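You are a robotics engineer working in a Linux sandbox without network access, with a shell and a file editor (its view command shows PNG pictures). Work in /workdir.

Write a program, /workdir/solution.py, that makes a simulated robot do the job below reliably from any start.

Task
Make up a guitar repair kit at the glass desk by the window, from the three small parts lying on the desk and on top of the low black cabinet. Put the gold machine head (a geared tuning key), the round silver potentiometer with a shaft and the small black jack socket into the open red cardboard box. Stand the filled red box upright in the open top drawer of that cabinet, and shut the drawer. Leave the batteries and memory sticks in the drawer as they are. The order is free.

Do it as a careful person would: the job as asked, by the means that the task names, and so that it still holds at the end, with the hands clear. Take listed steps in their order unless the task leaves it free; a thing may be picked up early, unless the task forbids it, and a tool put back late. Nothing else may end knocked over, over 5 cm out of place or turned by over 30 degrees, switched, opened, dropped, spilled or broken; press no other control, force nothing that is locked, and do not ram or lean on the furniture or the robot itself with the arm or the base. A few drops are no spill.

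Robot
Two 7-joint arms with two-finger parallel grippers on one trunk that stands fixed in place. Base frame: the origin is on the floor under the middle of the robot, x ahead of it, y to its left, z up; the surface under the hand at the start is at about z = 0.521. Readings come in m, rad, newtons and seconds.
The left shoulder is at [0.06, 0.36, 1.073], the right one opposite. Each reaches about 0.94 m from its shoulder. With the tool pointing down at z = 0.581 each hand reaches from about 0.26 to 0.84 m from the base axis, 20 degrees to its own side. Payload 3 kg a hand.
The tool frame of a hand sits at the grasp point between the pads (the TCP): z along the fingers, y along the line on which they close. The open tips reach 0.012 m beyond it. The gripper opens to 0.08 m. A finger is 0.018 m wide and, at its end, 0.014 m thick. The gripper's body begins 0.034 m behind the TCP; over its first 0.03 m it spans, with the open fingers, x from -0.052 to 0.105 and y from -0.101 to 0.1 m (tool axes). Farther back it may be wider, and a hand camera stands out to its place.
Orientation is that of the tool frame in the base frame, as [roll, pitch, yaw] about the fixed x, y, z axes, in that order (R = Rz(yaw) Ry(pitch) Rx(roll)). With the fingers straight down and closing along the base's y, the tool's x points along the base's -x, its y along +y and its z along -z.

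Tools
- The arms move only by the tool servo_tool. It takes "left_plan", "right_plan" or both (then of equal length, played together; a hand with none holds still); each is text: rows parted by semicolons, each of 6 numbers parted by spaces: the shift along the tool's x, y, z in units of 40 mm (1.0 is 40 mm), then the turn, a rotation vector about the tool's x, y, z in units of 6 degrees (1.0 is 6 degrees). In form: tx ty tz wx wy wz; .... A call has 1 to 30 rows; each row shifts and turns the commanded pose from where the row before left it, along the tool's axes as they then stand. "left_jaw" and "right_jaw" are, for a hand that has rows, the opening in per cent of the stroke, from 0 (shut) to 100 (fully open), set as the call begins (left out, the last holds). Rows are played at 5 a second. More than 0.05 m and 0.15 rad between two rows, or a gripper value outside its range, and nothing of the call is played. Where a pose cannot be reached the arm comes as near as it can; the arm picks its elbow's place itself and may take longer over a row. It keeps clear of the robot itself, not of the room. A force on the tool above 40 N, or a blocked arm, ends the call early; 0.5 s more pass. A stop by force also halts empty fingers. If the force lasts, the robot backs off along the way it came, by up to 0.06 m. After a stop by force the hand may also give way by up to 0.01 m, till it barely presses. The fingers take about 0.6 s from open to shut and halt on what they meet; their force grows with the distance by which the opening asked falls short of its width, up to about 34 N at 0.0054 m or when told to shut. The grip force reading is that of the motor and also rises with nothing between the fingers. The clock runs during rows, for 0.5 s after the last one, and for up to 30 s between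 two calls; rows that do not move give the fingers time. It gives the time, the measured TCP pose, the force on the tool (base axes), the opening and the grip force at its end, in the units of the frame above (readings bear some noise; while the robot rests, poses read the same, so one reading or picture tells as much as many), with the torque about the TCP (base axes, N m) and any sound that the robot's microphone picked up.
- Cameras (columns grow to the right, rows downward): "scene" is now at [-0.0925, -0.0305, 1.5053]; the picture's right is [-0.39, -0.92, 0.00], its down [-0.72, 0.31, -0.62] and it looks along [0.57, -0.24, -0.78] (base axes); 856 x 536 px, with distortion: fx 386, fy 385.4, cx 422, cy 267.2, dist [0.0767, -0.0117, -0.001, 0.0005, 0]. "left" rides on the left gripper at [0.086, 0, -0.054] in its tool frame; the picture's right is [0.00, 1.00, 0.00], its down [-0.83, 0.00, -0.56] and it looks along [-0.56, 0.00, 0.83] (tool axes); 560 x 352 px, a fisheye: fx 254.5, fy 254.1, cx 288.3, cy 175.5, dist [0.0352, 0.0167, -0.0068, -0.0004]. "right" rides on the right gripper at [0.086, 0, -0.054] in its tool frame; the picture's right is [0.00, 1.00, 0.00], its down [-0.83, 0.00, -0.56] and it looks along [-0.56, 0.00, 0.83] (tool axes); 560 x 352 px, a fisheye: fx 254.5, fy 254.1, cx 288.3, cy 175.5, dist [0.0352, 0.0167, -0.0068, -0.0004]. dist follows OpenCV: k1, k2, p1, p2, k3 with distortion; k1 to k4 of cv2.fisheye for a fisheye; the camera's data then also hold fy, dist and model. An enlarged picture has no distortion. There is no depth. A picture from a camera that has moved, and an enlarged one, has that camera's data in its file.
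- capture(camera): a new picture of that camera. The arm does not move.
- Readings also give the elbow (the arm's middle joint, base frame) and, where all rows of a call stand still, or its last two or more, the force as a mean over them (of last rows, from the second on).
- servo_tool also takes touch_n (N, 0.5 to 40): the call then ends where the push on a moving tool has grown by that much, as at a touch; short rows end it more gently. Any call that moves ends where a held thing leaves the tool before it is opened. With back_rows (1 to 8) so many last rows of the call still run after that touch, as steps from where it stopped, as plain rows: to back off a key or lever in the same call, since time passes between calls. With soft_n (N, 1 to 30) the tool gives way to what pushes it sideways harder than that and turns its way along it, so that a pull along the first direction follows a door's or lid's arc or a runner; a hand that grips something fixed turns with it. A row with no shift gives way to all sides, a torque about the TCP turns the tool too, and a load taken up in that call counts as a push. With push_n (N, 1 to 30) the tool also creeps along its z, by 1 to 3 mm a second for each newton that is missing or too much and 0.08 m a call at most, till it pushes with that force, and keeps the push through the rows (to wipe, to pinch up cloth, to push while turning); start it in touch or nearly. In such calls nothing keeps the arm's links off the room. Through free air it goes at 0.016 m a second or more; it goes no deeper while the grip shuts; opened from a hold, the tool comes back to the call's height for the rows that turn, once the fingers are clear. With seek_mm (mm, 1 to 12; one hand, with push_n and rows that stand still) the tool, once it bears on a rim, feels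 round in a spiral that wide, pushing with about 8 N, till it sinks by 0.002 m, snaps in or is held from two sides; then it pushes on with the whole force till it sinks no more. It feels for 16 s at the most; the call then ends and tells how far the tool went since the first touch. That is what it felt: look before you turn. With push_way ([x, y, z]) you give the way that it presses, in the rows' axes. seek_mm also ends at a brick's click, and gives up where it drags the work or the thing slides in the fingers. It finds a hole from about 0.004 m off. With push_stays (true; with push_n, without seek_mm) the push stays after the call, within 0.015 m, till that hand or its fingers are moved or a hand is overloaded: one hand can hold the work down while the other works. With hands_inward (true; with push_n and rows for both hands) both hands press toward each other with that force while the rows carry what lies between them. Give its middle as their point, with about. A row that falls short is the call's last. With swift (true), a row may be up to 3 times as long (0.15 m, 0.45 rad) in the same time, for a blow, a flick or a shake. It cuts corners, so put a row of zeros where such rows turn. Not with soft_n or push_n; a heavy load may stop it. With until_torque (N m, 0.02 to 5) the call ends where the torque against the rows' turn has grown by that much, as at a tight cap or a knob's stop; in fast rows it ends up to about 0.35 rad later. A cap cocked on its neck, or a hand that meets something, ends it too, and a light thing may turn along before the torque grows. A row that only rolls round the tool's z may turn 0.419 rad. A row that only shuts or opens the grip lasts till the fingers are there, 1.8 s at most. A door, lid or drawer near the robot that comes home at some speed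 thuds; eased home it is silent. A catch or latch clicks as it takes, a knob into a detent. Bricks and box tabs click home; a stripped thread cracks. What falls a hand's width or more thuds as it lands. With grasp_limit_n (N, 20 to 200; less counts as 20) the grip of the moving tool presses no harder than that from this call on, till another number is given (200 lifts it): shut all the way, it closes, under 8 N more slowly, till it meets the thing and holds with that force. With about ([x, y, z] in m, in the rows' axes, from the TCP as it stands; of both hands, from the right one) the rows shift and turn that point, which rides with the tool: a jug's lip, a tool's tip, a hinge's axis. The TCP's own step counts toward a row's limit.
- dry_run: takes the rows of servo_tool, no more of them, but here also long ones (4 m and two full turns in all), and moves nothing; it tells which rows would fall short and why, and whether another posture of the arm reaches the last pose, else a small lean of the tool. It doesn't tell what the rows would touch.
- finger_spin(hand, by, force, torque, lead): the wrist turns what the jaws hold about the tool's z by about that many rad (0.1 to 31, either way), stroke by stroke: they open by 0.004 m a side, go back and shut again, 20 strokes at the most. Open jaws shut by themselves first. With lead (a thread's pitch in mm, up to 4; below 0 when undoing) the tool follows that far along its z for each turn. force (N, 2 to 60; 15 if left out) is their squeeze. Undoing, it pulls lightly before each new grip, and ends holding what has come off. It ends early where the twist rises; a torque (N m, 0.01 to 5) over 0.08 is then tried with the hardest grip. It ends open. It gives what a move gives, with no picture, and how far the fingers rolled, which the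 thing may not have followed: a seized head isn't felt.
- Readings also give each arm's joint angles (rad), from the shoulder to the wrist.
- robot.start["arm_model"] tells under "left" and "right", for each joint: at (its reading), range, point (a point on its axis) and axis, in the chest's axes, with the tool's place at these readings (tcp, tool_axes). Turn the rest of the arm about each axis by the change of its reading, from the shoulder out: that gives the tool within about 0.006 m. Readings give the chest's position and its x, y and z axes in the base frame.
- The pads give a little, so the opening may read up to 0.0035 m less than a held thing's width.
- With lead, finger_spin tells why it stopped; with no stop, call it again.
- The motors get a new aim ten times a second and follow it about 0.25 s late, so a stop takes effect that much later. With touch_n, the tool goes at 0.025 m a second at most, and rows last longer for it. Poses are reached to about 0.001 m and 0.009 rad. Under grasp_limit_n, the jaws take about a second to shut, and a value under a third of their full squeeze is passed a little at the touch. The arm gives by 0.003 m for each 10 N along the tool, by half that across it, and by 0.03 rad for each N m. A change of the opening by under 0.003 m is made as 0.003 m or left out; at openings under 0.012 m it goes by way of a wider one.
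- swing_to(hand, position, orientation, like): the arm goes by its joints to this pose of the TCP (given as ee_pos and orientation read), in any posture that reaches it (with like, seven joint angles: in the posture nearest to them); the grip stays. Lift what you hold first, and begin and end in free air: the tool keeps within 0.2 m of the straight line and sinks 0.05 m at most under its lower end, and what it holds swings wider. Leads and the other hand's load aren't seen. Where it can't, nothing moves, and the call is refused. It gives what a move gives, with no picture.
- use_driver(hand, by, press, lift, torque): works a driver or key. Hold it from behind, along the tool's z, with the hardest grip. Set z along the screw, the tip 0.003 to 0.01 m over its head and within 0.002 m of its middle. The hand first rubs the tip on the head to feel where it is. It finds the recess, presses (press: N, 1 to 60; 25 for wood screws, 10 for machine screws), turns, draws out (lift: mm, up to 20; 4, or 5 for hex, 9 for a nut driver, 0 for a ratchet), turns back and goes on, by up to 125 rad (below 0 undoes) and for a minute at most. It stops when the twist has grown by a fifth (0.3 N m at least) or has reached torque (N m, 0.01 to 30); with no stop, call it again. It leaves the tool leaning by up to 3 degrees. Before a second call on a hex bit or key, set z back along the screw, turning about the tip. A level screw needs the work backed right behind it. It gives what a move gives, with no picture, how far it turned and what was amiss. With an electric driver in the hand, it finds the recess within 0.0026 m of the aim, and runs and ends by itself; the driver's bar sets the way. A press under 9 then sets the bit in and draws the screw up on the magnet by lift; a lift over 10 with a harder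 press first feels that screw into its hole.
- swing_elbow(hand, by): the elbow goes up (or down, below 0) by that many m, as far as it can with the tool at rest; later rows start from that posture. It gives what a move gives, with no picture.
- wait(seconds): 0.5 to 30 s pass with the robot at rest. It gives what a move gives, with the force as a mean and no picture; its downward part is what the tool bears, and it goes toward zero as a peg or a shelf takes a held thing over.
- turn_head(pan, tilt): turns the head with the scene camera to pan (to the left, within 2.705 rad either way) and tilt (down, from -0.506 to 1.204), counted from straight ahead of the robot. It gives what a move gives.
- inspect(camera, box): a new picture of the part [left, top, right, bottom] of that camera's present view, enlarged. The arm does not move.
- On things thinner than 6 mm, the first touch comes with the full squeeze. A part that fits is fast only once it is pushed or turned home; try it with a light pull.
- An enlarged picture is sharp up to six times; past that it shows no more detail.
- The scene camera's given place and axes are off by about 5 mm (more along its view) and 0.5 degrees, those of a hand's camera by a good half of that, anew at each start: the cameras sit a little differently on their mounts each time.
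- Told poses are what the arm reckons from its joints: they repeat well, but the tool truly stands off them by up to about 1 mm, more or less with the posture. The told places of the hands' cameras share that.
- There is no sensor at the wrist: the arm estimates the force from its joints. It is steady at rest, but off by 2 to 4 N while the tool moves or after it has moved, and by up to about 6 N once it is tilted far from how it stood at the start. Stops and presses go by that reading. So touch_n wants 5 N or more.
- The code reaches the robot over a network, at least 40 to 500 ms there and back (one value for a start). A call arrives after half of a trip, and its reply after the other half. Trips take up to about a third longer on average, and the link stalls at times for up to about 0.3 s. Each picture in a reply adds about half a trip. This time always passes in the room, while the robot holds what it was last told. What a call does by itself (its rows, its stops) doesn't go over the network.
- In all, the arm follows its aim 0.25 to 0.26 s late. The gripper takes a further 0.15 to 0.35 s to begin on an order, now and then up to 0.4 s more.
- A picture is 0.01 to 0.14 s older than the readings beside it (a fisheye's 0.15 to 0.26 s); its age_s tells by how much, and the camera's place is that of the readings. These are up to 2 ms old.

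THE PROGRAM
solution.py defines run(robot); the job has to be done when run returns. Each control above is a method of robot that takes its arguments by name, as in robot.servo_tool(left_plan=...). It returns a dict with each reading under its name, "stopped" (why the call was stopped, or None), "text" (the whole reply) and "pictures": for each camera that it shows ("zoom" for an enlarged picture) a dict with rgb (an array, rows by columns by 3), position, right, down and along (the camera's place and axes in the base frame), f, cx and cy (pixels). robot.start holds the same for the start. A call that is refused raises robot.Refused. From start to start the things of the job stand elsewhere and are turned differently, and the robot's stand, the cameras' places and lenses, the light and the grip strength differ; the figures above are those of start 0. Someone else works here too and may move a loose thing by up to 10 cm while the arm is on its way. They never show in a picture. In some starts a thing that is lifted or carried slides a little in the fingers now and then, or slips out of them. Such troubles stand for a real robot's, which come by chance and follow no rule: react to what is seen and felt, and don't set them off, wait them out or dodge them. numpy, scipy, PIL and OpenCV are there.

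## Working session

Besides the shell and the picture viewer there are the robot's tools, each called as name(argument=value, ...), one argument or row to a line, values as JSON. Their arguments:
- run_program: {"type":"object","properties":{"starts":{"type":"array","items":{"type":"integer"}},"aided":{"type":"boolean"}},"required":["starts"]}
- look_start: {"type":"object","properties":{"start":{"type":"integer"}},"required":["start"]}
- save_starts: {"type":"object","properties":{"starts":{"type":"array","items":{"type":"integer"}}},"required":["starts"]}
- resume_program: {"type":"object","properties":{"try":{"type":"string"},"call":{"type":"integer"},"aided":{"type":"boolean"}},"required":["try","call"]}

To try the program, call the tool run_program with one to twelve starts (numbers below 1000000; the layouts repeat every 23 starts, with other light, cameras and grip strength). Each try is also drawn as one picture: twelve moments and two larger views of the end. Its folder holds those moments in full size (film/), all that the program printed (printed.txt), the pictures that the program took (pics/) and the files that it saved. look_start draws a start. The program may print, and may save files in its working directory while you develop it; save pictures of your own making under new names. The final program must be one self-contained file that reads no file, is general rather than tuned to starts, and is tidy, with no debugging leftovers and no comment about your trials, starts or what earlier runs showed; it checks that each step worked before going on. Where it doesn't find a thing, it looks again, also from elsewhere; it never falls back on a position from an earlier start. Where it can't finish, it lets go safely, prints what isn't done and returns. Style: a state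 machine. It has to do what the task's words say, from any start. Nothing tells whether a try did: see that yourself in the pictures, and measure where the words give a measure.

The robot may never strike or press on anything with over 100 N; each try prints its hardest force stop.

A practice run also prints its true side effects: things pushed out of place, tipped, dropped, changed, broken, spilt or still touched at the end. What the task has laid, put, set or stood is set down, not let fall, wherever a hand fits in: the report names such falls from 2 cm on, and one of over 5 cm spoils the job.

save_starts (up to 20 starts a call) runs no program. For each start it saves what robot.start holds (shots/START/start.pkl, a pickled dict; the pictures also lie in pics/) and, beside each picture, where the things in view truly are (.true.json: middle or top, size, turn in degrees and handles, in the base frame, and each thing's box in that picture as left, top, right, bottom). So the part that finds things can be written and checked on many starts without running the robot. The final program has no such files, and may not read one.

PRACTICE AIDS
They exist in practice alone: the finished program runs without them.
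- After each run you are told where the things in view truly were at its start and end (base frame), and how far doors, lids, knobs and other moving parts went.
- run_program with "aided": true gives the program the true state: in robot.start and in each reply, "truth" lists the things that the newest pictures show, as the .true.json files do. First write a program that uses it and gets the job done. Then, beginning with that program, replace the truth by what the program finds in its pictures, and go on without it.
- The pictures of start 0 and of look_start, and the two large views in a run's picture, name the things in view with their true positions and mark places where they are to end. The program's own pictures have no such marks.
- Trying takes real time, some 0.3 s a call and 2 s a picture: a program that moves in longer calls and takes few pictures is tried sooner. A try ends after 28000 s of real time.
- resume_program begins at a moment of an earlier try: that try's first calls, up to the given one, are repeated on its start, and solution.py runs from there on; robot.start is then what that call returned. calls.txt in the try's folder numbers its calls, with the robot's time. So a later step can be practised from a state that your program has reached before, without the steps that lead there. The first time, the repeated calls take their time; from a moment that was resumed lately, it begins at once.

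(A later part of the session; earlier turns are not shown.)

run_program(
  starts=[1,2,3,4,5,6,7,8,9,16,18,19],
  aided=true,
)

```text
start 1: the program ran to its end; ended at 375 s after 184 calls; force stops 0; side effects: none; picture: runs/010_start1/film.png
truly, at the start (base frame, m): spare machine head middle [0.772, -0.51, 0.708], turned -148.0 degrees; tea box middle [0.748, 0.092, 0.789], turned -52.0 degrees; two hundred fifty k potentiometer middle [0.706, 0.266, 0.765], turned 41.0 degrees; jack socket middle [0.666, 0.321, 0.758], turned 126.0 degrees; vcab top [0.579, -0.388, 0.521], turned -90.0 degrees; vase cabinet top drawer middle [0.52, -0.388, 0.563], slid to 0.3 (shut 0.0, open 0.328); desk lamp arm middle [0.913, 0.139, 1.136], turned to -0.0 degrees (shut -25.0, open 20.0); desk lamp switch middle [0.871, 0.014, 0.791], turned to 7.0 degrees (shut -7.0, open 7.0); desk lamp middle [0.913, 0.014, 0.933], turned 0.0 degrees
truly, at the end (base frame, m): spare machine head middle [0.809, -0.402, 0.542], turned -79.0 degrees; tea box middle [0.819, -0.387, 0.56], turned -180.0 degrees; vase cabinet top drawer middle [0.82, -0.388, 0.563], slid to -0.0 (shut 0.0, open 0.328); printer power button middle [0.697, -0.78, 1.055], slid to -0.0 (shut 0.0, open 0.002); computer mouse middle [0.305, 0.775, 0.675], turned 20.0 degrees
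truly, parts that move: vase cabinet top drawer slides from 0 (shut) to 328 (open) mm: 300 at the start, -0 to 300 on the way, -0 at the end; desk lamp arm turns from -25 (shut) to 20 (open) degrees: -0 at the start, -0 to -0 on the way, -0 at the end; desk lamp switch turns from -7 (shut) to 7 (open) degrees: 7 at the start, 7 to 7 on the way, 7 at the end; printer power button slides from 0 (shut) to 2 (open) mm: -0 at the start, -0 to -0 on the way, -0 at the end; outer tower top drawer slides from 0 (shut) to 296 (open) mm: 0 at the start, 0 to 0 on the way, 0 at the end; inner tower top drawer slides from 0 (shut) to 296 (open) mm: 0 at the start, 0 to 0 on the way, 0 at the end; printer paper cassette slides from 0 (shut) to 268 (open) mm: 0 at the start, 0 to 0 on the way, 0 at the end; laminator heat knob turns from 0 (shut) to 270 (open) degrees: 0 at the start, 0 to 0 on the way, 0 at the end
pick_part: the fingers missed the machine head
The kit is in the drawer and the drawer is shut.

start 2: the program ran to its end; ended at 412 s after 191 calls; force stops 0; side effects: none; picture: runs/010_start2/film.png
truly, at the start (base frame, m): spare machine head middle [0.878, -0.257, 0.708], turned -10.0 degrees; tea box middle [0.836, 0.089, 0.789], turned -50.0 degrees; two hundred fifty k potentiometer middle [0.879, 0.366, 0.765], turned 67.0 degrees; jack socket middle [0.849, 0.262, 0.758], turned 162.0 degrees; vcab top [0.729, -0.338, 0.521], turned -90.0 degrees; vase cabinet top drawer middle [0.67, -0.338, 0.563], slid to 0.3 (shut 0.0, open 0.328)
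truly, at the end (base frame, m): spare machine head middle [0.997, -0.332, 0.558], turned 104.0 degrees; tea box middle [0.965, -0.335, 0.56], turned 0.0 degrees; vase cabinet top drawer middle [0.97, -0.338, 0.563], slid to -0.0 (shut 0.0, open 0.328)
truly, parts that move: vase cabinet top drawer slides from 0 (shut) to 328 (open) mm: 300 at the start, -0 to 300 on the way, -0 at the end; printer power button slides from 0 (shut) to 2 (open) mm: -0 at the start, -0 to -0 on the way, -0 at the end; desk lamp arm turns from -25 (shut) to 20 (open) degrees: -0 at the start, -0 to -0 on the way, -0 at the end; desk lamp switch turns from -7 (shut) to 7 (open) degrees: 7 at the start, 7 to 7 on the way, 7 at the end; outer tower top drawer slides from 0 (shut) to 296 (open) mm: 0 at the start, 0 to 0 on the way, 0 at the end; inner tower top drawer slides from 0 (shut) to 296 (open) mm: 0 at the start, 0 to 0 on the way, 0 at the end; printer copy button slides from 0 (shut) to 2 (open) mm: -0 at the start, -0 to -0 on the way, -0 at the end; vase cabinet lock turns from 0 (shut) to 90 (open) degrees: -0 at the start, -0 to -0 on the way, 0 at the end
put_part: the potentiometer slipped from the fingers
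The kit is in the drawer and the drawer is shut.

start 3: the program ran to its end; ended at 333 s after 166 calls; force stops 0; side effects: none; picture: runs/010_start3/film.png
truly, at the start (base frame, m): spare machine head middle [0.794, -0.431, 0.708], turned 180.0 degrees; tea box middle [0.71, -0.109, 0.789], turned -107.0 degrees; two hundred fifty k potentiometer middle [0.578, 0.347, 0.765], turned 89.0 degrees; jack socket middle [0.835, 0.331, 0.758], turned 144.0 degrees; vcab top [0.579, -0.438, 0.521], turned -90.0 degrees; vase cabinet top drawer middle [0.52, -0.438, 0.563], slid to 0.3 (shut 0.0, open 0.328)
truly, at the end (base frame, m): spare machine head middle [0.819, -0.452, 0.549], turned 82.0 degrees; tea box middle [0.815, -0.43, 0.56], turned 180.0 degrees; vase cabinet top drawer middle [0.82, -0.438, 0.563], slid to -0.0 (shut 0.0, open 0.328); printer power button middle [0.697, -0.83, 1.055], slid to -0.0 (shut 0.0, open 0.002)
truly, parts that move: vase cabinet top drawer slides from 0 (shut) to 328 (open) mm: 300 at the start, -0 to 300 on the way, -0 at the end; printer power button slides from 0 (shut) to 2 (open) mm: -0 at the start, -0 to -0 on the way, -0 at the end; desk lamp switch turns from -7 (shut) to 7 (open) degrees: 7 at the start, 7 to 7 on the way, 7 at the end; desk lamp arm turns from -25 (shut) to 20 (open) degrees: -0 at the start, -0 to -0 on the way, -0 at the end; outer tower top drawer slides from 0 (shut) to 296 (open) mm: 0 at the start, 0 to 0 on the way, 0 at the end; inner tower top drawer slides from 0 (shut) to 296 (open) mm: 0 at the start, 0 to 0 on the way, 0 at the end; vase cabinet middle drawer slides from 0 (shut) to 328 (open) mm: 0 at the start, 0 to 0 on the way, 0 at the end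; laminator heat knob turns from 0 (shut) to 270 (open) degrees: 0 at the start, 0 to 0 on the way, 0 at the end
The kit is in the drawer and the drawer is shut.

start 4: the program ran to its end; ended at 278 s after 147 calls; force stops 0; side effects: none; picture: runs/010_start4/film.png
truly, at the start (base frame, m): spare machine head middle [0.779, -0.347, 0.708], turned -7.0 degrees; tea box middle [0.59, 0.207, 0.789], turned 155.0 degrees; two hundred fifty k potentiometer middle [0.774, 0.143, 0.765], turned 85.0 degrees; jack socket middle [0.697, 0.289, 0.758], turned -39.0 degrees; vcab top [0.579, -0.388, 0.521], turned -90.0 degrees; vase cabinet top drawer middle [0.52, -0.388, 0.563], slid to 0.3 (shut 0.0, open 0.328); desk lamp switch middle [0.871, 0.014, 0.791], turned to 7.0 degrees (shut -7.0, open 7.0)
truly, at the end (base frame, m): spare machine head middle [0.822, -0.382, 0.558], turned 89.0 degrees; tea box middle [0.81, -0.386, 0.56], turned -180.0 degrees; vase cabinet top drawer middle [0.82, -0.388, 0.563], slid to -0.0 (shut 0.0, open 0.328); printer power button middle [0.697, -0.78, 1.055], slid to -0.0 (shut 0.0, open 0.002)
truly, parts that move: vase cabinet top drawer slides from 0 (shut) to 328 (open) mm: 300 at the start, -0 to 300 on the way, -0 at the end; desk lamp switch turns from -7 (shut) to 7 (open) degrees: 7 at the start, 7 to 7 on the way, 7 at the end; printer power button slides from 0 (shut) to 2 (open) mm: -0 at the start, -0 to -0 on the way, -0 at the end; desk lamp arm turns from -25 (shut) to 20 (open) degrees: -0 at the start, -0 to -0 on the way, -0 at the end; inner tower top drawer slides from 0 (shut) to 296 (open) mm: 0 at the start, 0 to 0 on the way, 0 at the end; outer tower top drawer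 slides from 0 (shut) to 296 (open) mm: 0 at the start, 0 to 0 on the way, 0 at the end; vase cabinet middle drawer slides from 0 (shut) to 328 (open) mm: 0 at the start, 0 to 0 on the way, 0 at the end; vase cabinet lock turns from 0 (shut) to 90 (open) degrees: -0 at the start, -0 to -0 on the way, 0 at the end
The kit is in the drawer and the drawer is shut.

start 5: the program ran to its end; ended at 299 s after 136 calls; force stops 0; side effects: none; picture: runs/010_start5/film.png
truly, at the start (base frame, m): spare machine head middle [0.896, -0.646, 0.708], turned 130.0 degrees; tea box middle [0.565, -0.045, 0.789], turned 91.0 degrees; two hundred fifty k potentiometer middle [0.712, 0.16, 0.765], turned 123.0 degrees; jack socket middle [0.837, 0.12, 0.758], turned -78.0 degrees; vcab top [0.579, -0.488, 0.521], turned -90.0 degrees; vase cabinet top drawer middle [0.52, -0.488, 0.563], slid to 0.3 (shut 0.0, open 0.328); desk lamp arm middle [0.913, 0.039, 1.136], turned to -0.0 degrees (shut -25.0, open 20.0); desk lamp switch middle [0.871, -0.086, 0.791], turned to 7.0 degrees (shut -7.0, open 7.0)
truly, at the end (base frame, m): spare machine head middle [0.896, -0.646, 0.708], turned 130.0 degrees; tea box middle [0.813, -0.486, 0.56], turned -1.0 degrees; vase cabinet top drawer middle [0.82, -0.488, 0.563], slid to -0.0 (shut 0.0, open 0.328)
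truly, parts that move: vase cabinet top drawer slides from 0 (shut) to 328 (open) mm: 300 at the start, -0 to 300 on the way, -0 at the end; desk lamp arm turns from -25 (shut) to 20 (open) degrees: -0 at the start, -0 to -0 on the way, -0 at the end; desk lamp switch turns from -7 (shut) to 7 (open) degrees: 7 at the start, 7 to 7 on the way, 7 at the end; inner tower top drawer slides from 0 (shut) to 296 (open) mm: 0 at the start, 0 to 0 on the way, 0 at the end; outer tower top drawer slides from 0 (shut) to 296 (open) mm: 0 at the start, 0 to 0 on the way, 0 at the end; printer power button slides from 0 (shut) to 2 (open) mm: -0 at the start, -0 to -0 on the way, -0 at the end; vase cabinet middle drawer slides from 0 (shut) to 328 (open) mm: 0 at the start, 0 to 0 on the way, 0 at the end; vase cabinet lock turns from 0 (shut) to 90 (open) degrees: 0 at the start, 0 to 0 on the way, 0 at the end
pick_part: the right hand has no grip on the machine head
pick_part: the right hand has no grip on the machine head
pick_part: the right hand has no grip on the machine head
pick_part: the right hand has no grip on the machine head
pick_part: the right hand has no grip on the machine head
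Not done: the machine head is not known to be in the box.

start 6: the program ran to its end; ended at 340 s after 173 calls; force stops 0; side effects: none; picture: runs/010_start6/film.png
truly, at the start (base frame, m): spare machine head middle [0.834, -0.634, 0.708], turned 160.0 degrees; tea box middle [0.626, -0.192, 0.789], turned 127.0 degrees; two hundred fifty k potentiometer middle [0.555, 0.22, 0.765], turned -64.0 degrees; jack socket middle [0.772, 0.086, 0.758], turned -166.0 degrees; vcab top [0.579, -0.538, 0.521], turned -90.0 degrees; vase cabinet top drawer middle [0.52, -0.538, 0.563], slid to 0.3 (shut 0.0, open 0.328)
truly, at the end (base frame, m): spare machine head middle [0.827, -0.538, 0.558], turned 75.0 degrees; tea box middle [0.812, -0.535, 0.56], turned 2.0 degrees; vase cabinet top drawer middle [0.82, -0.538, 0.563], slid to -0.0 (shut 0.0, open 0.328)
truly, parts that move: vase cabinet top drawer slides from 0 (shut) to 328 (open) mm: 300 at the start, -0 to 300 on the way, -0 at the end; desk lamp arm turns from -25 (shut) to 20 (open) degrees: -0 at the start, -0 to -0 on the way, -0 at the end; desk lamp switch turns from -7 (shut) to 7 (open) degrees: 7 at the start, 7 to 7 on the way, 7 at the end; outer tower top drawer slides from 0 (shut) to 296 (open) mm: 0 at the start, 0 to 0 on the way, 0 at the end; inner tower top drawer slides from 0 (shut) to 296 (open) mm: 0 at the start, 0 to 0 on the way, 0 at the end; vase cabinet middle drawer slides from 0 (shut) to 328 (open) mm: 0 at the start, 0 to 0 on the way, 0 at the end; vase cabinet lock turns from 0 (shut) to 90 (open) degrees: 0 at the start, 0 to 0 on the way, 0 at the end
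The kit is in the drawer and the drawer is shut.

start 7: the program ran to its end; ended at 617 s after 270 calls; force stops 0; side effects: pot on the floor; picture: runs/010_start7/film.png
truly, at the start (base frame, m): spare machine head middle [0.908, -0.389, 0.708], turned 136.0 degrees; tea box middle [0.698, 0.117, 0.789], turned -47.0 degrees; two hundred fifty k potentiometer middle [0.771, 0.319, 0.765], turned 57.0 degrees; jack socket middle [0.7, 0.269, 0.758], turned -153.0 degrees; vcab top [0.679, -0.388, 0.521], turned -90.0 degrees; vase cabinet top drawer middle [0.62, -0.388, 0.563], slid to 0.3 (shut 0.0, open 0.328); desk lamp arm middle [1.013, 0.139, 1.136], turned to -0.0 degrees (shut -25.0, open 20.0); desk lamp switch middle [0.971, 0.014, 0.791], turned to 7.0 degrees (shut -7.0, open 7.0); desk lamp middle [1.013, 0.014, 0.933], turned 0.0 degrees
truly, at the end (base frame, m): spare machine head middle [0.896, -0.373, 0.542], turned 104.0 degrees; tea box middle [0.908, -0.385, 0.56], turned -1.0 degrees; two hundred fifty k potentiometer middle [0.335, 0.329, 0.015], turned 97.0 degrees; vase cabinet top drawer middle [0.92, -0.388, 0.563], slid to -0.0 (shut 0.0, open 0.328)
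truly, parts that move: vase cabinet top drawer slides from 0 (shut) to 328 (open) mm: 300 at the start, -0 to 300 on the way, -0 at the end; desk lamp arm turns from -25 (shut) to 20 (open) degrees: -0 at the start, -0 to -0 on the way, -0 at the end; desk lamp switch turns from -7 (shut) to 7 (open) degrees: 7 at the start, 7 to 7 on the way, 7 at the end; printer power button slides from 0 (shut) to 2 (open) mm: -0 at the start, -0 to -0 on the way, -0 at the end; vase cabinet lock turns from 0 (shut) to 90 (open) degrees: -0 at the start, -0 to -0 on the way, 0 at the end; keyboard tray slides from 0 (shut) to 240 (open) mm: 210 at the start, 210 to 210 on the way, 210 at the end; inner tower top drawer slides from 0 (shut) to 296 (open) mm: 0 at the start, 0 to 0 on the way, 0 at the end; vase cabinet middle drawer slides from 0 (shut) to 328 (open) mm: 0 at the start, 0 to 0 on the way, 0 at the end
pick_part: the fingers missed the potentiometer
put_part: the potentiometer slipped from the fingers
pick_part: the fingers missed the potentiometer
pick_part: the left hand has no grip on the potentiometer
pick_part: the left hand has no grip on the potentiometer
pick_part: the left hand has no grip on the potentiometer
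Not done: the potentiometer is not known to be in the box.

start 8: the program ran to its end; ended at 391 s after 163 calls; force stops 0; side effects: none; picture: runs/010_start8/film.png
truly, at the start (base frame, m): spare machine head middle [0.918, -0.311, 0.708], turned 13.0 degrees; tea box middle [0.819, 0.026, 0.789], turned -174.0 degrees; two hundred fifty k potentiometer middle [0.787, 0.197, 0.765], turned -44.0 degrees; jack socket middle [0.949, 0.284, 0.758], turned -156.0 degrees; vcab top [0.679, -0.388, 0.521], turned -90.0 degrees; vase cabinet top drawer middle [0.62, -0.388, 0.563], slid to 0.3 (shut 0.0, open 0.328)
truly, at the end (base frame, m): spare machine head middle [0.94, -0.397, 0.548], turned -125.0 degrees; tea box middle [0.914, -0.392, 0.56], turned 0.0 degrees; vase cabinet top drawer middle [0.92, -0.388, 0.563], slid to -0.0 (shut 0.0, open 0.328)
truly, parts that move: vase cabinet top drawer slides from 0 (shut) to 328 (open) mm: 300 at the start, -0 to 300 on the way, -0 at the end; printer power button slides from 0 (shut) to 2 (open) mm: -0 at the start, -0 to -0 on the way, -0 at the end; desk lamp arm turns from -25 (shut) to 20 (open) degrees: -0 at the start, -0 to -0 on the way, -0 at the end; desk lamp switch turns from -7 (shut) to 7 (open) degrees: 7 at the start, 7 to 7 on the way, 7 at the end; outer tower top drawer slides from 0 (shut) to 296 (open) mm: 0 at the start, 0 to 0 on the way, 0 at the end; inner tower top drawer slides from 0 (shut) to 296 (open) mm: 0 at the start, 0 to 0 on the way, 0 at the end; vase cabinet lock turns from 0 (shut) to 90 (open) degrees: -0 at the start, -0 to -0 on the way, 0 at the end; vase cabinet middle drawer slides from 0 (shut) to 328 (open) mm: 0 at the start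, 0 to 0 on the way, 0 at the end
The kit is in the drawer and the drawer is shut.

start 9: the program ran to its end; ended at 332 s after 172 calls; force stops 0; side effects: none; picture: runs/010_start9/film.png
truly, at the start (base frame, m): spare machine head middle [0.899, -0.235, 0.708], turned 154.0 degrees; tea box middle [0.736, 0.182, 0.789], turned -140.0 degrees; two hundred fifty k potentiometer middle [0.62, 0.257, 0.765], turned -162.0 degrees; jack socket middle [0.854, 0.29, 0.758], turned -75.0 degrees; vcab top [0.579, -0.388, 0.521], turned -90.0 degrees; vase cabinet top drawer middle [0.52, -0.388, 0.563], slid to 0.3 (shut 0.0, open 0.328); desk lamp arm middle [0.913, 0.139, 1.136], turned to -0.0 degrees (shut -25.0, open 20.0); printer power button middle [0.697, -0.78, 1.055], slid to -0.0 (shut 0.0, open 0.002); desk lamp switch middle [0.871, 0.014, 0.791], turned to 7.0 degrees (shut -7.0, open 7.0); silk orchids middle [1.025, -0.417, 1.036], turned 0.0 degrees
truly, at the end (base frame, m): spare machine head middle [0.827, -0.392, 0.533], turned -41.0 degrees; tea box middle [0.815, -0.386, 0.56], turned 180.0 degrees; vase cabinet top drawer middle [0.82, -0.388, 0.563], slid to -0.0 (shut 0.0, open 0.328); printer power button middle [0.697, -0.78, 1.055], slid to -0.0 (shut 0.0, open 0.002)
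truly, parts that move: vase cabinet top drawer slides from 0 (shut) to 328 (open) mm: 300 at the start, -0 to 300 on the way, -0 at the end; desk lamp arm turns from -25 (shut) to 20 (open) degrees: -0 at the start, -0 to -0 on the way, -0 at the end; printer power button slides from 0 (shut) to 2 (open) mm: -0 at the start, -0 to -0 on the way, -0 at the end; desk lamp switch turns from -7 (shut) to 7 (open) degrees: 7 at the start, 7 to 7 on the way, 7 at the end; outer tower top drawer slides from 0 (shut) to 296 (open) mm: 0 at the start, 0 to 0 on the way, 0 at the end; inner tower top drawer slides from 0 (shut) to 296 (open) mm: 0 at the start, 0 to 0 on the way, 0 at the end; vase cabinet middle drawer slides from 0 (shut) to 328 (open) mm: 0 at the start, 0 to 0 on the way, 0 at the end; vase cabinet lock turns from 0 (shut) to 90 (open) degrees: 0 at the start, 0 to 0 on the way, 0 at the end
The kit is in the drawer and the drawer is shut.

start 16: the program ran to its end; ended at 233 s after 137 calls; force stops 0; side effects: none; picture: runs/010_start16/film.png
truly, at the start (base frame, m): spare machine head middle [0.937, 0.227, 0.708], turned -165.0 degrees; tea box middle [0.534, 0.319, 0.789], turned 174.0 degrees; two hundred fifty k potentiometer middle [0.326, 0.585, 0.765], turned -101.0 degrees; jack socket middle [0.447, 0.668, 0.758], turned 65.0 degrees; vcab top [0.719, 0.1, 0.521], turned -45.0 degrees; vase cabinet top drawer middle [0.678, 0.058, 0.563], slid to 0.3 (shut 0.0, open 0.328); desk lamp arm middle [0.583, 0.708, 1.136], turned to -0.0 degrees (shut -25.0, open 20.0); desk lamp switch middle [0.641, 0.59, 0.791], turned to 7.0 degrees (shut -7.0, open 7.0)
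truly, at the end (base frame, m): spare machine head middle [0.937, 0.227, 0.708], turned -165.0 degrees; tea box middle [0.888, 0.27, 0.56], turned 45.0 degrees; vase cabinet top drawer middle [0.89, 0.27, 0.563], slid to -0.0 (shut 0.0, open 0.328); desk lamp arm middle [0.583, 0.708, 1.136], turned to -0.0 degrees (shut -25.0, open 20.0)
truly, parts that move: vase cabinet top drawer slides from 0 (shut) to 328 (open) mm: 300 at the start, -0 to 300 on the way, -0 at the end; desk lamp arm turns from -25 (shut) to 20 (open) degrees: -0 at the start, -0 to -0 on the way, -0 at the end; desk lamp switch turns from -7 (shut) to 7 (open) degrees: 7 at the start, 7 to 7 on the way, 7 at the end; outer tower top drawer slides from 0 (shut) to 296 (open) mm: 0 at the start, 0 to 0 on the way, 0 at the end; vase cabinet lock turns from 0 (shut) to 90 (open) degrees: -0 at the start, -0 to -0 on the way, 0 at the end; vase cabinet middle drawer slides from 0 (shut) to 328 (open) mm: 0 at the start, 0 to 0 on the way, 0 at the end
pick_part: the left hand has no grip on the machine head
pick_part: the left hand has no grip on the machine head
pick_part: the left hand has no grip on the machine head
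pick_part: the left hand has no grip on the machine head
pick_part: the left hand has no grip on the machine head
Not done: the machine head is not known to be in the box.

start 18: the program ran to its end; ended at 1784 s after 652 calls; force stops 0; side effects: none; picture: runs/010_start18/film.png
truly, at the start (base frame, m): spare machine head middle [0.759, -0.31, 0.708], turned 26.0 degrees; tea box middle [0.621, 0.053, 0.789], turned -4.0 degrees; two hundred fifty k potentiometer middle [0.597, 0.292, 0.765], turned -99.0 degrees; jack socket middle [0.729, 0.218, 0.758], turned -55.0 degrees; vcab top [0.579, -0.388, 0.521], turned -90.0 degrees; vase cabinet top drawer middle [0.52, -0.388, 0.563], slid to 0.3 (shut 0.0, open 0.328)
truly, at the end (base frame, m): spare machine head middle [0.759, -0.311, 0.708], turned 25.0 degrees; tea box middle [0.653, -0.055, 0.789], turned 30.0 degrees; vcab top [0.579, -0.388, 0.521], turned -90.0 degrees; vase cabinet top drawer middle [0.52, -0.388, 0.563], slid to 0.3 (shut 0.0, open 0.328); computer mouse middle [0.305, 0.775, 0.675], turned 20.0 degrees
truly, parts that move: vase cabinet top drawer slides from 0 (shut) to 328 (open) mm: 300 at the start, 300 to 300 on the way, 300 at the end; printer power button slides from 0 (shut) to 2 (open) mm: -0 at the start, -0 to -0 on the way, -0 at the end; desk lamp arm turns from -25 (shut) to 20 (open) degrees: -0 at the start, -0 to -0 on the way, -0 at the end; desk lamp switch turns from -7 (shut) to 7 (open) degrees: 7 at the start, 7 to 7 on the way, 7 at the end; inner tower top drawer slides from 0 (shut) to 296 (open) mm: 0 at the start, 0 to 0 on the way, 0 at the end; outer tower top drawer slides from 0 (shut) to 296 (open) mm: 0 at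 the start, 0 to 0 on the way, 0 at the end; monitor power button slides from 0 (shut) to 2 (open) mm: -0 at the start, -0 to -0 on the way, -0 at the end; vase cabinet middle drawer slides from 0 (shut) to 328 (open) mm: 0 at the start, 0 to 0 on the way, 0 at the end
pick_part: the jack socket is not where it was
pick_part: the fingers missed the potentiometer
put_part: the potentiometer does not go into the box
put_part: the potentiometer does not go into the box
pick_part: the fingers missed the potentiometer
pick_part: the fingers missed the potentiometer
pick_part: the fingers missed the potentiometer
pick_part: the fingers missed the potentiometer
pick_part: the fingers missed the potentiometer
pick_part: the fingers missed the potentiometer
pick_part: the fingers missed the potentiometer
pick_part: the fingers missed the potentiometer
pick_part: the fingers missed the potentiometer
pick_part: the potentiometer is not where it was
pick_part: the left hand has no grip on the potentiometer
Not done: the potentiometer is not known to be in the box; the machine head is not known to be in the box; the box is not in the drawer; the drawer is not shut.

start 19: the program ran to its end; ended at 155 s after 77 calls; force stops 0; side effects: none; picture: runs/010_start19/film.png
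truly, at the start (base frame, m): spare machine head middle [0.866, -0.319, 0.708], turned -151.0 degrees; tea box middle [0.825, 0.095, 0.789], turned 127.0 degrees; two hundred fifty k potentiometer middle [0.971, 0.354, 0.765], turned 87.0 degrees; jack socket middle [0.921, 0.322, 0.758], turned 122.0 degrees; vcab top [0.729, -0.238, 0.521], turned -90.0 degrees; vase cabinet top drawer middle [0.67, -0.238, 0.563], slid to 0.3 (shut 0.0, open 0.328)
truly, at the end (base frame, m): spare machine head middle [0.866, -0.319, 0.708], turned -151.0 degrees; tea box middle [0.739, 0.296, 0.789], turned 92.0 degrees; two hundred fifty k potentiometer middle [0.971, 0.354, 0.765], turned 87.0 degrees; vcab top [0.729, -0.238, 0.521], turned -90.0 degrees; vase cabinet top drawer middle [0.67, -0.238, 0.563], slid to 0.3 (shut 0.0, open 0.328)
truly, parts that move: vase cabinet top drawer slides from 0 (shut) to 328 (open) mm: 300 at the start, 300 to 300 on the way, 300 at the end; printer power button slides from 0 (shut) to 2 (open) mm: -0 at the start, -0 to -0 on the way, -0 at the end; desk lamp arm turns from -25 (shut) to 20 (open) degrees: -0 at the start, -0 to -0 on the way, -0 at the end; desk lamp switch turns from -7 (shut) to 7 (open) degrees: 7 at the start, 7 to 7 on the way, 7 at the end; outer tower top drawer slides from 0 (shut) to 296 (open) mm: 0 at the start, 0 to 0 on the way, 0 at the end; inner tower top drawer slides from 0 (shut) to 296 (open) mm: 0 at the start, 0 to 0 on the way, 0 at the end
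pick_part: the left hand has no grip on the potentiometer
pick_part: the left hand has no grip on the potentiometer
pick_part: the left hand has no grip on the potentiometer
pick_part: the left hand has no grip on the potentiometer
pick_part: the left hand has no grip on the potentiometer
stage_box: the left hand has no grip on the red box
stage_box: the left hand has no grip on the red box
stage_box: the left hand has no grip on the red box
stage_box: the left hand has no grip on the red box
stage_box: the left hand has no grip on the red box
Not done: the potentiometer is not known to be in the box; the machine head is not known to be in the box; the box is not in the drawer; the drawer is not shut.
```

```bash
cd /workdir/runs; sed -n '/pick_part left pot/,$p' 010_start7/dev.txt | grep -v "old mixe\|egg shak" | cut -c1-170 | head -60; echo ======; grep -B12 -A14 "slipped" 010_start2/dev.txt | cut -c1-170
```

```text
#82 t=237 pick_part left potentiometer
      truth drum loo [0.85, 0.084, 0.537] -92.0 0 
      truth drum loo [0.937, 0.084, 0.537] -89.0 0 
      truth drum loo [0.85, 0.084, 0.537] -92.0 0 
      truth drum loo [0.937, 0.084, 0.537] -89.0 0 
      truth drum loo [0.85, 0.084, 0.537] -92.0 0 
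      truth drum loo [0.937, 0.084, 0.537] -89.0 0 
      truth drum loo [0.85, 0.084, 0.537] -92.0 0 
      truth drum loo [0.937, 0.084, 0.537] -89.0 0 
      truth drum loo [0.85, 0.084, 0.537] -92.0 0 
      truth drum loo [0.937, 0.084, 0.537] -89.0 0 
    #87 match potenti 0.32 span 0.03 [0.769 0.317 0.765] up 1.00 err [-2. -2. -0.] -2
      truth drum loo [0.85, 0.084, 0.537] -92.0 0 
      truth drum loo [0.937, 0.084, 0.537] -89.0 0 
      truth two hund [0.679, 0.28, 0.765] 58.0 0 
      truth drum loo [0.85, 0.084, 0.537] -92.0 0 
      truth drum loo [0.937, 0.084, 0.537] -89.0 0 
      truth drum loo [0.85, 0.084, 0.537] -92.0 0 
      truth drum loo [0.937, 0.084, 0.537] -89.0 0 
      truth drum loo [0.85, 0.084, 0.537] -92.0 0 
      truth drum loo [0.937, 0.084, 0.537] -89.0 0 
    #91 take left potenti [0.767 0.318 0.782] sweep 0 tilt 0.00 bite 5.6 width 5.3 got 56.2 short -0.093
   SETBACK the fingers missed the potentiometer
#91 t=257 recover  
      truth drum loo [0.85, 0.084, 0.537] -92.0 0 
      truth drum loo [0.937, 0.084, 0.537] -89.0 0 
      truth drum loo [0.85, 0.084, 0.537] -92.0 0 
      truth drum loo [0.937, 0.084, 0.537] -89.0 0 
#93 t=261 search  
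      truth drum loo [0.85, 0.084, 0.537] -92.0 0 
      truth drum loo [0.937, 0.084, 0.537] -89.0 0 
    #97 match potenti 0.25 span 0.028 [0.678 0.279 0.765] up 1.00 err [-1. -1. -0.] -4
#97 t=271 pick_part left potentiometer
      truth drum loo [0.85, 0.084, 0.537] -92.0 0 
    #102 match potenti 0.27 span 0.03 [0.678 0.277 0.765] up 1.00 err [-1. -3. -0.] -1
      truth drum loo [0.937, 0.084, 0.537] -89.0 0 
      truth drum loo [0.85, 0.084, 0.537] -92.0 0 
      truth drum loo [0.937, 0.084, 0.537] -89.0 0 
    #105 take left potenti [0.676 0.279 0.782] sweep 0 tilt 0.00 bite 5.6 width 5.3 got 7.3 short -0.179
      truth two hund [0.679, 0.28, 0.807] 58.0 0 
      truth drum loo [0.85, 0.084, 0.537] -92.0 0 
      truth drum loo [0.937, 0.084, 0.537] -89.0 0 
#106 t=304 put_part  
      truth two hund [0.604, 0.256, 0.722] -70.0 102 
      truth drum loo [0.85, 0.084, 0.537] -92.0 0 
      truth drum loo [0.937, 0.084, 0.537] -89.0 0 
   #107 servo_tool stopped in row 10 (left hand): the held thing left the tool; the commanded pose is now the ['heard: thud'] [0.6789, 0.1698, 0.8866] 0.0
   SETBACK the potentiometer slipped from the fingers
#107 t=307 recover  
#107 t=307 search  
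      truth two hund [0.335, 0.329, 0.015] 97.0 0 
      truth drum loo [0.85, 0.084, 0.537] -92.0 0 
      truth drum loo [0.937, 0.084, 0.537] -89.0 0 
   #108 servo_tool None ['heard: thud, thud'] [0.6791, 0.17, 0.8867] 0.0801
    #111 match potenti 0.13 span 0.028 [0.733 0.043 0.761] up 0.00 err [ 398. -286.  746.] -12
    #111 match potenti 0.10 span 0.028 [0.692 0.063 0.767] up 0.57 err [ 357. -266.  752.] 51
    #111 match potenti 0.11 span 0.028 [0.696 0.069 0.76 ] up -0.65 err [ 361. -260.  745.] 57
    #118 match potenti 0.10 span 0.028 [0.636 0.187 0.76 ] up -0.65 err [ 301. -142.  745.] -37
    #118 match potenti 0.15 span 0.028 [0.621 0.324 0.76 ] up -0.65 err [286.  -5. 745.] -31
    #118 match potenti 0.12 span 0.028 [0.637 0.184 0.76 ] up -0.65 err [ 302. -145.  745.] 16
======
    #45 match red box 0.24 span 0.04 [ 0.739 -0.008  0.789] up 1.00 err [ 1. -4. -0.] 1
      truth jack soc [0.738, -0.024, 0.79] 91.0 0 
    #49 match red box 0.28 span 0.04 [0.729 0.001 0.789] up 1.00 err [-9.  5. -0.] 0
      truth jack soc [0.738, -0.024, 0.761] 91.0 0 
    #53 match red box 0.22 span 0.04 [ 0.739 -0.005  0.789] up 1.00 err [ 1. -1. -0.] 2
#53 t=153 pick_part left potentiometer
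    #58 match potenti 0.26 span 0.03 [0.88  0.368 0.765] up 1.00 err [ 1.  2. -0.] 0
    #61 take left potenti [0.872 0.371 0.783] sweep 0 tilt 0.25 bite 4.2 width 5.3 got 4.8 short -0.030
      truth two hund [0.87, 0.371, 0.804] 67.0 0 
#62 t=179 put_part  
      truth two hund [0.798, 0.196, 0.765] 113.0 0 
   #63 servo_tool stopped in row 16 (left hand): the held thing left the tool; the commanded pose is now the ['heard: thud'] [0.7911, 0.1708, 0.8905] 0.0
   SETBACK the potentiometer slipped from the fingers
#63 t=184 recover  
#63 t=184 search  
    #67 match potenti 0.38 span 0.028 [0.797 0.198 0.765] up 1.00 err [-1.  2. -0.] 0
#67 t=197 pick_part left potentiometer
    #72 match potenti 0.27 span 0.03 [0.797 0.198 0.765] up 1.00 err [-1.  2. -0.] -1
    #75 take left potenti [0.795 0.198 0.782] sweep 0 tilt 0.00 bite 5.6 width 5.3 got 5.1 short -0.049
      truth two hund [0.797, 0.196, 0.805] 112.0 1 
#76 t=234 put_part  
      truth two hund [0.738, 0.017, 0.871] -159.0 0 
    #79 match red box 0.27 span 0.04 [ 0.74  -0.007  0.789] up 1.00 err [ 2. -3. -0.] 1
      truth two hund [0.74, 0.014, 0.782] -160.0 0 
    #83 match red box 0.20 span 0.04 [ 0.743 -0.008  0.789] up 1.00 err [ 5. -4. -0.] 7
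      truth two hund [0.74, 0.014, 0.768] -160.0 0 
    #87 match red box 0.27 span 0.04 [ 0.74  -0.008  0.789] up 1.00 err [ 2. -4. -0.] 1
```

```bash
cd /workdir/runs; for s in 5 16 19; do echo == $s; grep -B9 -m1 "has no grip" 010_start$s/dev.txt | cut -c1-150; done; echo == 18; grep -v "old mixe\|egg shak" 010_start18/dev.txt | cut -c1-160 | sed -n 8,100p
```

```text
== 5
#49 t=148 put_part  
      truth two hund [0.565, -0.067, 0.87] -1.0 1 
    #52 match red box 0.29 span 0.04 [ 0.562 -0.047  0.789] up 1.00 err [-3. -2. -0.] 0
      truth two hund [0.562, -0.07, 0.783] -3.0 1 
    #56 match red box 0.24 span 0.04 [ 0.561 -0.045  0.789] up 1.00 err [-4. -0. -0.] -1
      truth two hund [0.562, -0.07, 0.768] -3.0 0 
    #60 match red box 0.25 span 0.04 [ 0.562 -0.047  0.789] up 1.00 err [-3. -2. -0.] -1
#60 t=178 pick_part right machine head
    #74 match machine 0.31 span 0.03 [ 0.896 -0.647  0.708] up 1.00 err [-0. -1. -0.] 1
   SETBACK the right hand has no grip on the machine head
== 16
      truth two hund [0.431, 0.461, 0.872] -26.0 0 
      truth two hund [0.558, 0.314, 0.873] 64.0 0 
    #56 match red box 0.22 span 0.04 [0.531 0.319 0.789] up 1.00 err [-3.  0. -0.] 0
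      truth two hund [0.553, 0.319, 0.871] 65.0 0 
      truth two hund [0.553, 0.318, 0.781] 65.0 0 
    #60 match red box 0.23 span 0.04 [0.535 0.327 0.789] up 1.00 err [ 1.  8. -0.] -1
      truth two hund [0.553, 0.32, 0.768] 65.0 0 
    #64 match red box 0.24 span 0.04 [0.531 0.32  0.789] up 1.00 err [-3.  1. -0.] 0
#64 t=180 pick_part left machine head
   SETBACK the left hand has no grip on the machine head
== 19
      truth jack soc [0.736, 0.314, 0.864] 90.0 1 
    #58 match red box 0.25 span 0.04 [0.738 0.293 0.789] up 1.00 err [-1. -3. -0.] 0
      truth jack soc [0.739, 0.307, 0.865] 91.0 1 
      truth jack soc [0.739, 0.307, 0.789] 92.0 0 
    #62 match red box 0.25 span 0.04 [0.739 0.299 0.789] up 1.00 err [ 0.  3. -0.] 2
      truth jack soc [0.739, 0.307, 0.761] 92.0 0 
    #66 match red box 0.23 span 0.04 [0.738 0.299 0.789] up 1.00 err [-1.  3. -0.] 1
#66 t=189 pick_part left potentiometer
    #72 match potenti 0.23 span 0.03 [0.967 0.354 0.765] up 1.00 err [-4.  0. -0.] 1
   SETBACK the left hand has no grip on the potentiometer
== 18
    #15 match machine 0.23 span 0.028 [ 0.769 -0.322  0.708] up 1.00 err [ 10. -12.  -0.] 0
#23 t=89 pick_part left jack socket
    #30 match jack so 0.04 span 0.03 [0.751 0.228 0.758] up 1.00 err [22. 10. -0.] -8
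   SETBACK the jack socket is not where it was
#31 t=112 recover  
#31 t=112 search  
    #35 match jack so 0.19 span 0.028 [0.729 0.219 0.758] up 1.00 err [-0.  1. -0.] 0
#35 t=120 pick_part left jack socket
    #39 match jack so 0.02 span 0.03 [0.705 0.225 0.758] up 1.00 err [-24.   7.  -0.] -5
    #40 match jack so 0.11 span 0.028 [0.74  0.146 0.758] up 1.00 err [ 11. -72.  -0.] -58
    #44 match jack so 0.04 span 0.03 [0.769 0.179 0.758] up 1.00 err [ 40. -39.  -0.] 74
    #45 match jack so 0.27 span 0.028 [0.728 0.221 0.758] up 1.00 err [-1.  3. -0.] 0
    #49 match jack so 0.16 span 0.03 [0.729 0.22  0.758] up 1.00 err [ 0.  2. -0.] 0
    #53 take left jack so [0.729 0.222 0.766] sweep 0 tilt 0.00 bite 7.0 width 17.4 got 17.4 short -0.115
      truth jack soc [0.726, 0.22, 0.797] -55.0 0 
#54 t=173 put_part  
      truth jack soc [0.647, 0.045, 0.863] -3.0 0 
    #57 match red box 0.14 span 0.04 [0.62  0.056 0.789] up 1.00 err [-1.  3.  0.] 0
    #58 match red box 0.13 span 0.07 [0.62  0.056 0.789] up 1.00 err [-1.  3.  0.] 0
      truth jack soc [0.634, 0.052, 0.864] -4.0 0 
      truth jack soc [0.634, 0.052, 0.789] -4.0 0 
    #62 match red box 0.09 span 0.04 [0.622 0.057 0.789] up 1.00 err [1. 4. 0.] -21
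    #63 match red box 0.12 span 0.07 [0.757 0.139 0.789] up 1.00 err [136.  86.   0.] 47
      truth jack soc [0.635, 0.052, 0.864] -4.0 0 
    #66 match red box 0.01 span 0.04 [0.761 0.103 0.789] up 1.00 err [140.  50.   0.] 89
    #67 match red box 0.17 span 0.07 [0.621 0.055 0.789] up 1.00 err [0. 2. 0.] 1
      truth jack soc [0.618, 0.056, 0.864] -94.0 0 
      truth jack soc [0.607, 0.06, 0.864] 177.0 0 
    #71 match red box 0.28 span 0.04 [0.622 0.052 0.789] up 1.00 err [ 1. -1.  0.] 1
      truth jack soc [0.637, 0.054, 0.864] 177.0 0 
    #74 match red box 0.28 span 0.04 [0.619 0.052 0.789] up 1.00 err [-2. -1.  0.] 1
      truth jack soc [0.634, 0.054, 0.791] 177.0 0 
    #78 match red box 0.24 span 0.04 [0.623 0.051 0.789] up 1.00 err [ 2. -2.  0.] 0
      truth jack soc [0.634, 0.054, 0.761] 177.0 0 
    #82 match red box 0.27 span 0.04 [0.619 0.052 0.789] up 1.00 err [-2. -1.  0.] 1
#82 t=248 pick_part left potentiometer
    #87 match potenti 0.33 span 0.03 [0.597 0.294 0.765] up 1.00 err [ 0.  2. -0.] 0
    #91 match potenti 0.32 span 0.03 [0.596 0.294 0.765] up 1.00 err [-1.  2. -0.] -1
      truth two hund [0.621, 0.208, 0.765] -87.0 0 
    #95 take left potenti [0.598 0.293 0.782] sweep 0 tilt 0.00 bite 5.6 width 5.3 got 56.1 short -0.256
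   SETBACK the fingers missed the potentiometer
#95 t=279 recover  
#97 t=282 search  
    #101 match potenti 0.39 span 0.028 [0.621 0.208 0.765] up 1.00 err [ 0. -0. -0.] 0
#101 t=291 pick_part left potentiometer
    #105 match potenti 0.28 span 0.03 [0.62  0.21  0.765] up 1.00 err [-1.  2. -0.] -2
    #108 take left potenti [0.622 0.21  0.782] sweep 0 tilt 0.00 bite 5.6 width 5.3 got 5.0 short -0.217
      truth two hund [0.62, 0.208, 0.805] -87.0 0 
#109 t=316 put_part  
      truth two hund [0.596, 0.052, 0.871] -81.0 0 
    #112 match red box 0.18 span 0.04 [0.623 0.055 0.789] up 1.00 err [2. 2. 0.] 0
    #113 match red box 0.18 span 0.07 [0.623 0.055 0.789] up 1.00 err [2. 2. 0.] 1
      truth two hund [0.64, 0.053, 0.871] -82.0 1 
    #116 match red box 0.16 span 0.04 [0.618 0.056 0.789] up 1.00 err [-3.  3.  0.] 0
    #117 match red box 0.16 span 0.07 [0.617 0.056 0.789] up 1.00 err [-4.  3.  0.] 0
      truth two hund [0.635, 0.054, 0.871] -83.0 0 
      truth two hund [0.635, 0.054, 0.784] -83.0 1 
   #119 servo_tool stopped in row 19 (left hand): the force on the tool changed by as much as was asked; the  [] [0.6381, 0.0543, 0.8009] 0.005
    #121 match red box 0.07 span 0.04 [0.634 0.067 0.789] up 1.00 err [13. 14.  0.] -32
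    #122 match red box 0.16 span 0.07 [0.703 0.092 0.789] up 1.00 err [82. 39.  0.] 55
      truth two hund [0.634, 0.054, 0.871] -83.0 1 
    #125 match red box 0.02 span 0.04 [0.749 0.142 0.789] up 1.00 err [128.  89.   0.] 67
    #126 match red box 0.16 span 0.07 [0.617 0.055 0.789] up 1.00 err [-4.  2.  0.] 0
      truth two hund [0.62, 0.054, 0.872] -82.0 0 
    #129 match red box 0.18 span 0.04 [0.623 0.055 0.789] up 1.00 err [2. 2. 0.] 1
      truth two hund [0.625, 0.054, 0.871] -82.0 0 
      truth two hund [0.626, 0.053, 0.784] -82.0 0 
   #131 servo_tool stopped in row 19 (left hand): the force on the tool changed by as much as was asked; the  [] [0.6286, 0.0542, 0.8008] 0.005
    #133 match red box 0.11 span 0.04 [0.631 0.055 0.789] up 1.00 err [10.  2.  0.] 15
    #134 match red box 0.15 span 0.07 [0.694 0.078 0.789] up 1.00 err [73. 25.  0.] 52
      truth two hund [0.626, 0.054, 0.871] -81.0 0 
    #137 match red box 0.02 span 0.04 [0.732 0.058 0.789] up 1.00 err [111.   5.   0.] 73
    #138 match red box 0.17 span 0.07 [0.618 0.055 0.789] up 1.00 err [-3.  2.  0.] 0
      truth two hund [0.61, 0.055, 0.872] -82.0 1 
    #141 match red box 0.19 span 0.04 [0.623 0.055 0.789] up 1.00 err [2. 2. 0.] 1
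      truth two hund [0.616, 0.054, 0.871] -82.0 0 
      truth two hund [0.616, 0.053, 0.784] -81.0 0 
   #143 servo_tool stopped in row 18 (left hand): the force on the tool changed by as much as was asked; the  [] [0.6187, 0.0542, 0.8008] 0.005
    #145 match red box 0.10 span 0.04 [0.63  0.052 0.789] up 1.00 err [ 9. -1.  0.] 14
    #146 match red box 0.18 span 0.07 [0.644 0.025 0.789] up 1.00 err [ 23. -28.   0.] 46
      truth two hund [0.617, 0.054, 0.871] -81.0 1 
    #149 match red box 0.19 span 0.04 [0.623 0.055 0.789] up 1.00 err [2. 2. 0.] 1
      truth two hund [0.6, 0.055, 0.872] -81.0 0 
    #152 match red box 0.18 span 0.04 [0.623 0.055 0.789] up 1.00 err [2. 2. 0.] 0
      truth two hund [0.601, 0.055, 0.78] -82.0 0 
    #156 match red box 0.19 span 0.04 [0.679 0.056 0.789] up 1.00 err [58.  3.  0.] 37
      truth two hund [0.601, 0.055, 0.871] -82.0 0 
    #159 match red box 0.04 span 0.04 [0.715 0.036 0.789] up 1.00 err [ 94. -17.   0.] -88
    #160 match red box 0.18 span 0.07 [0.623 0.055 0.789] up 1.00 err [2. 2. 0.] 0
      truth two hund [0.635, 0.053, 0.871] -81.0 0 
    #163 match red box 0.16 span 0.04 [0.618 0.055 0.789] up 1.00 err [-3.  2.  0.] 0
    #164 match red box 0.16 span 0.07 [0.617 0.055 0.789] up 1.00 err [-4.  2.  0.] 0
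      truth two hund [0.63, 0.053, 0.871] -82.0 0 
```

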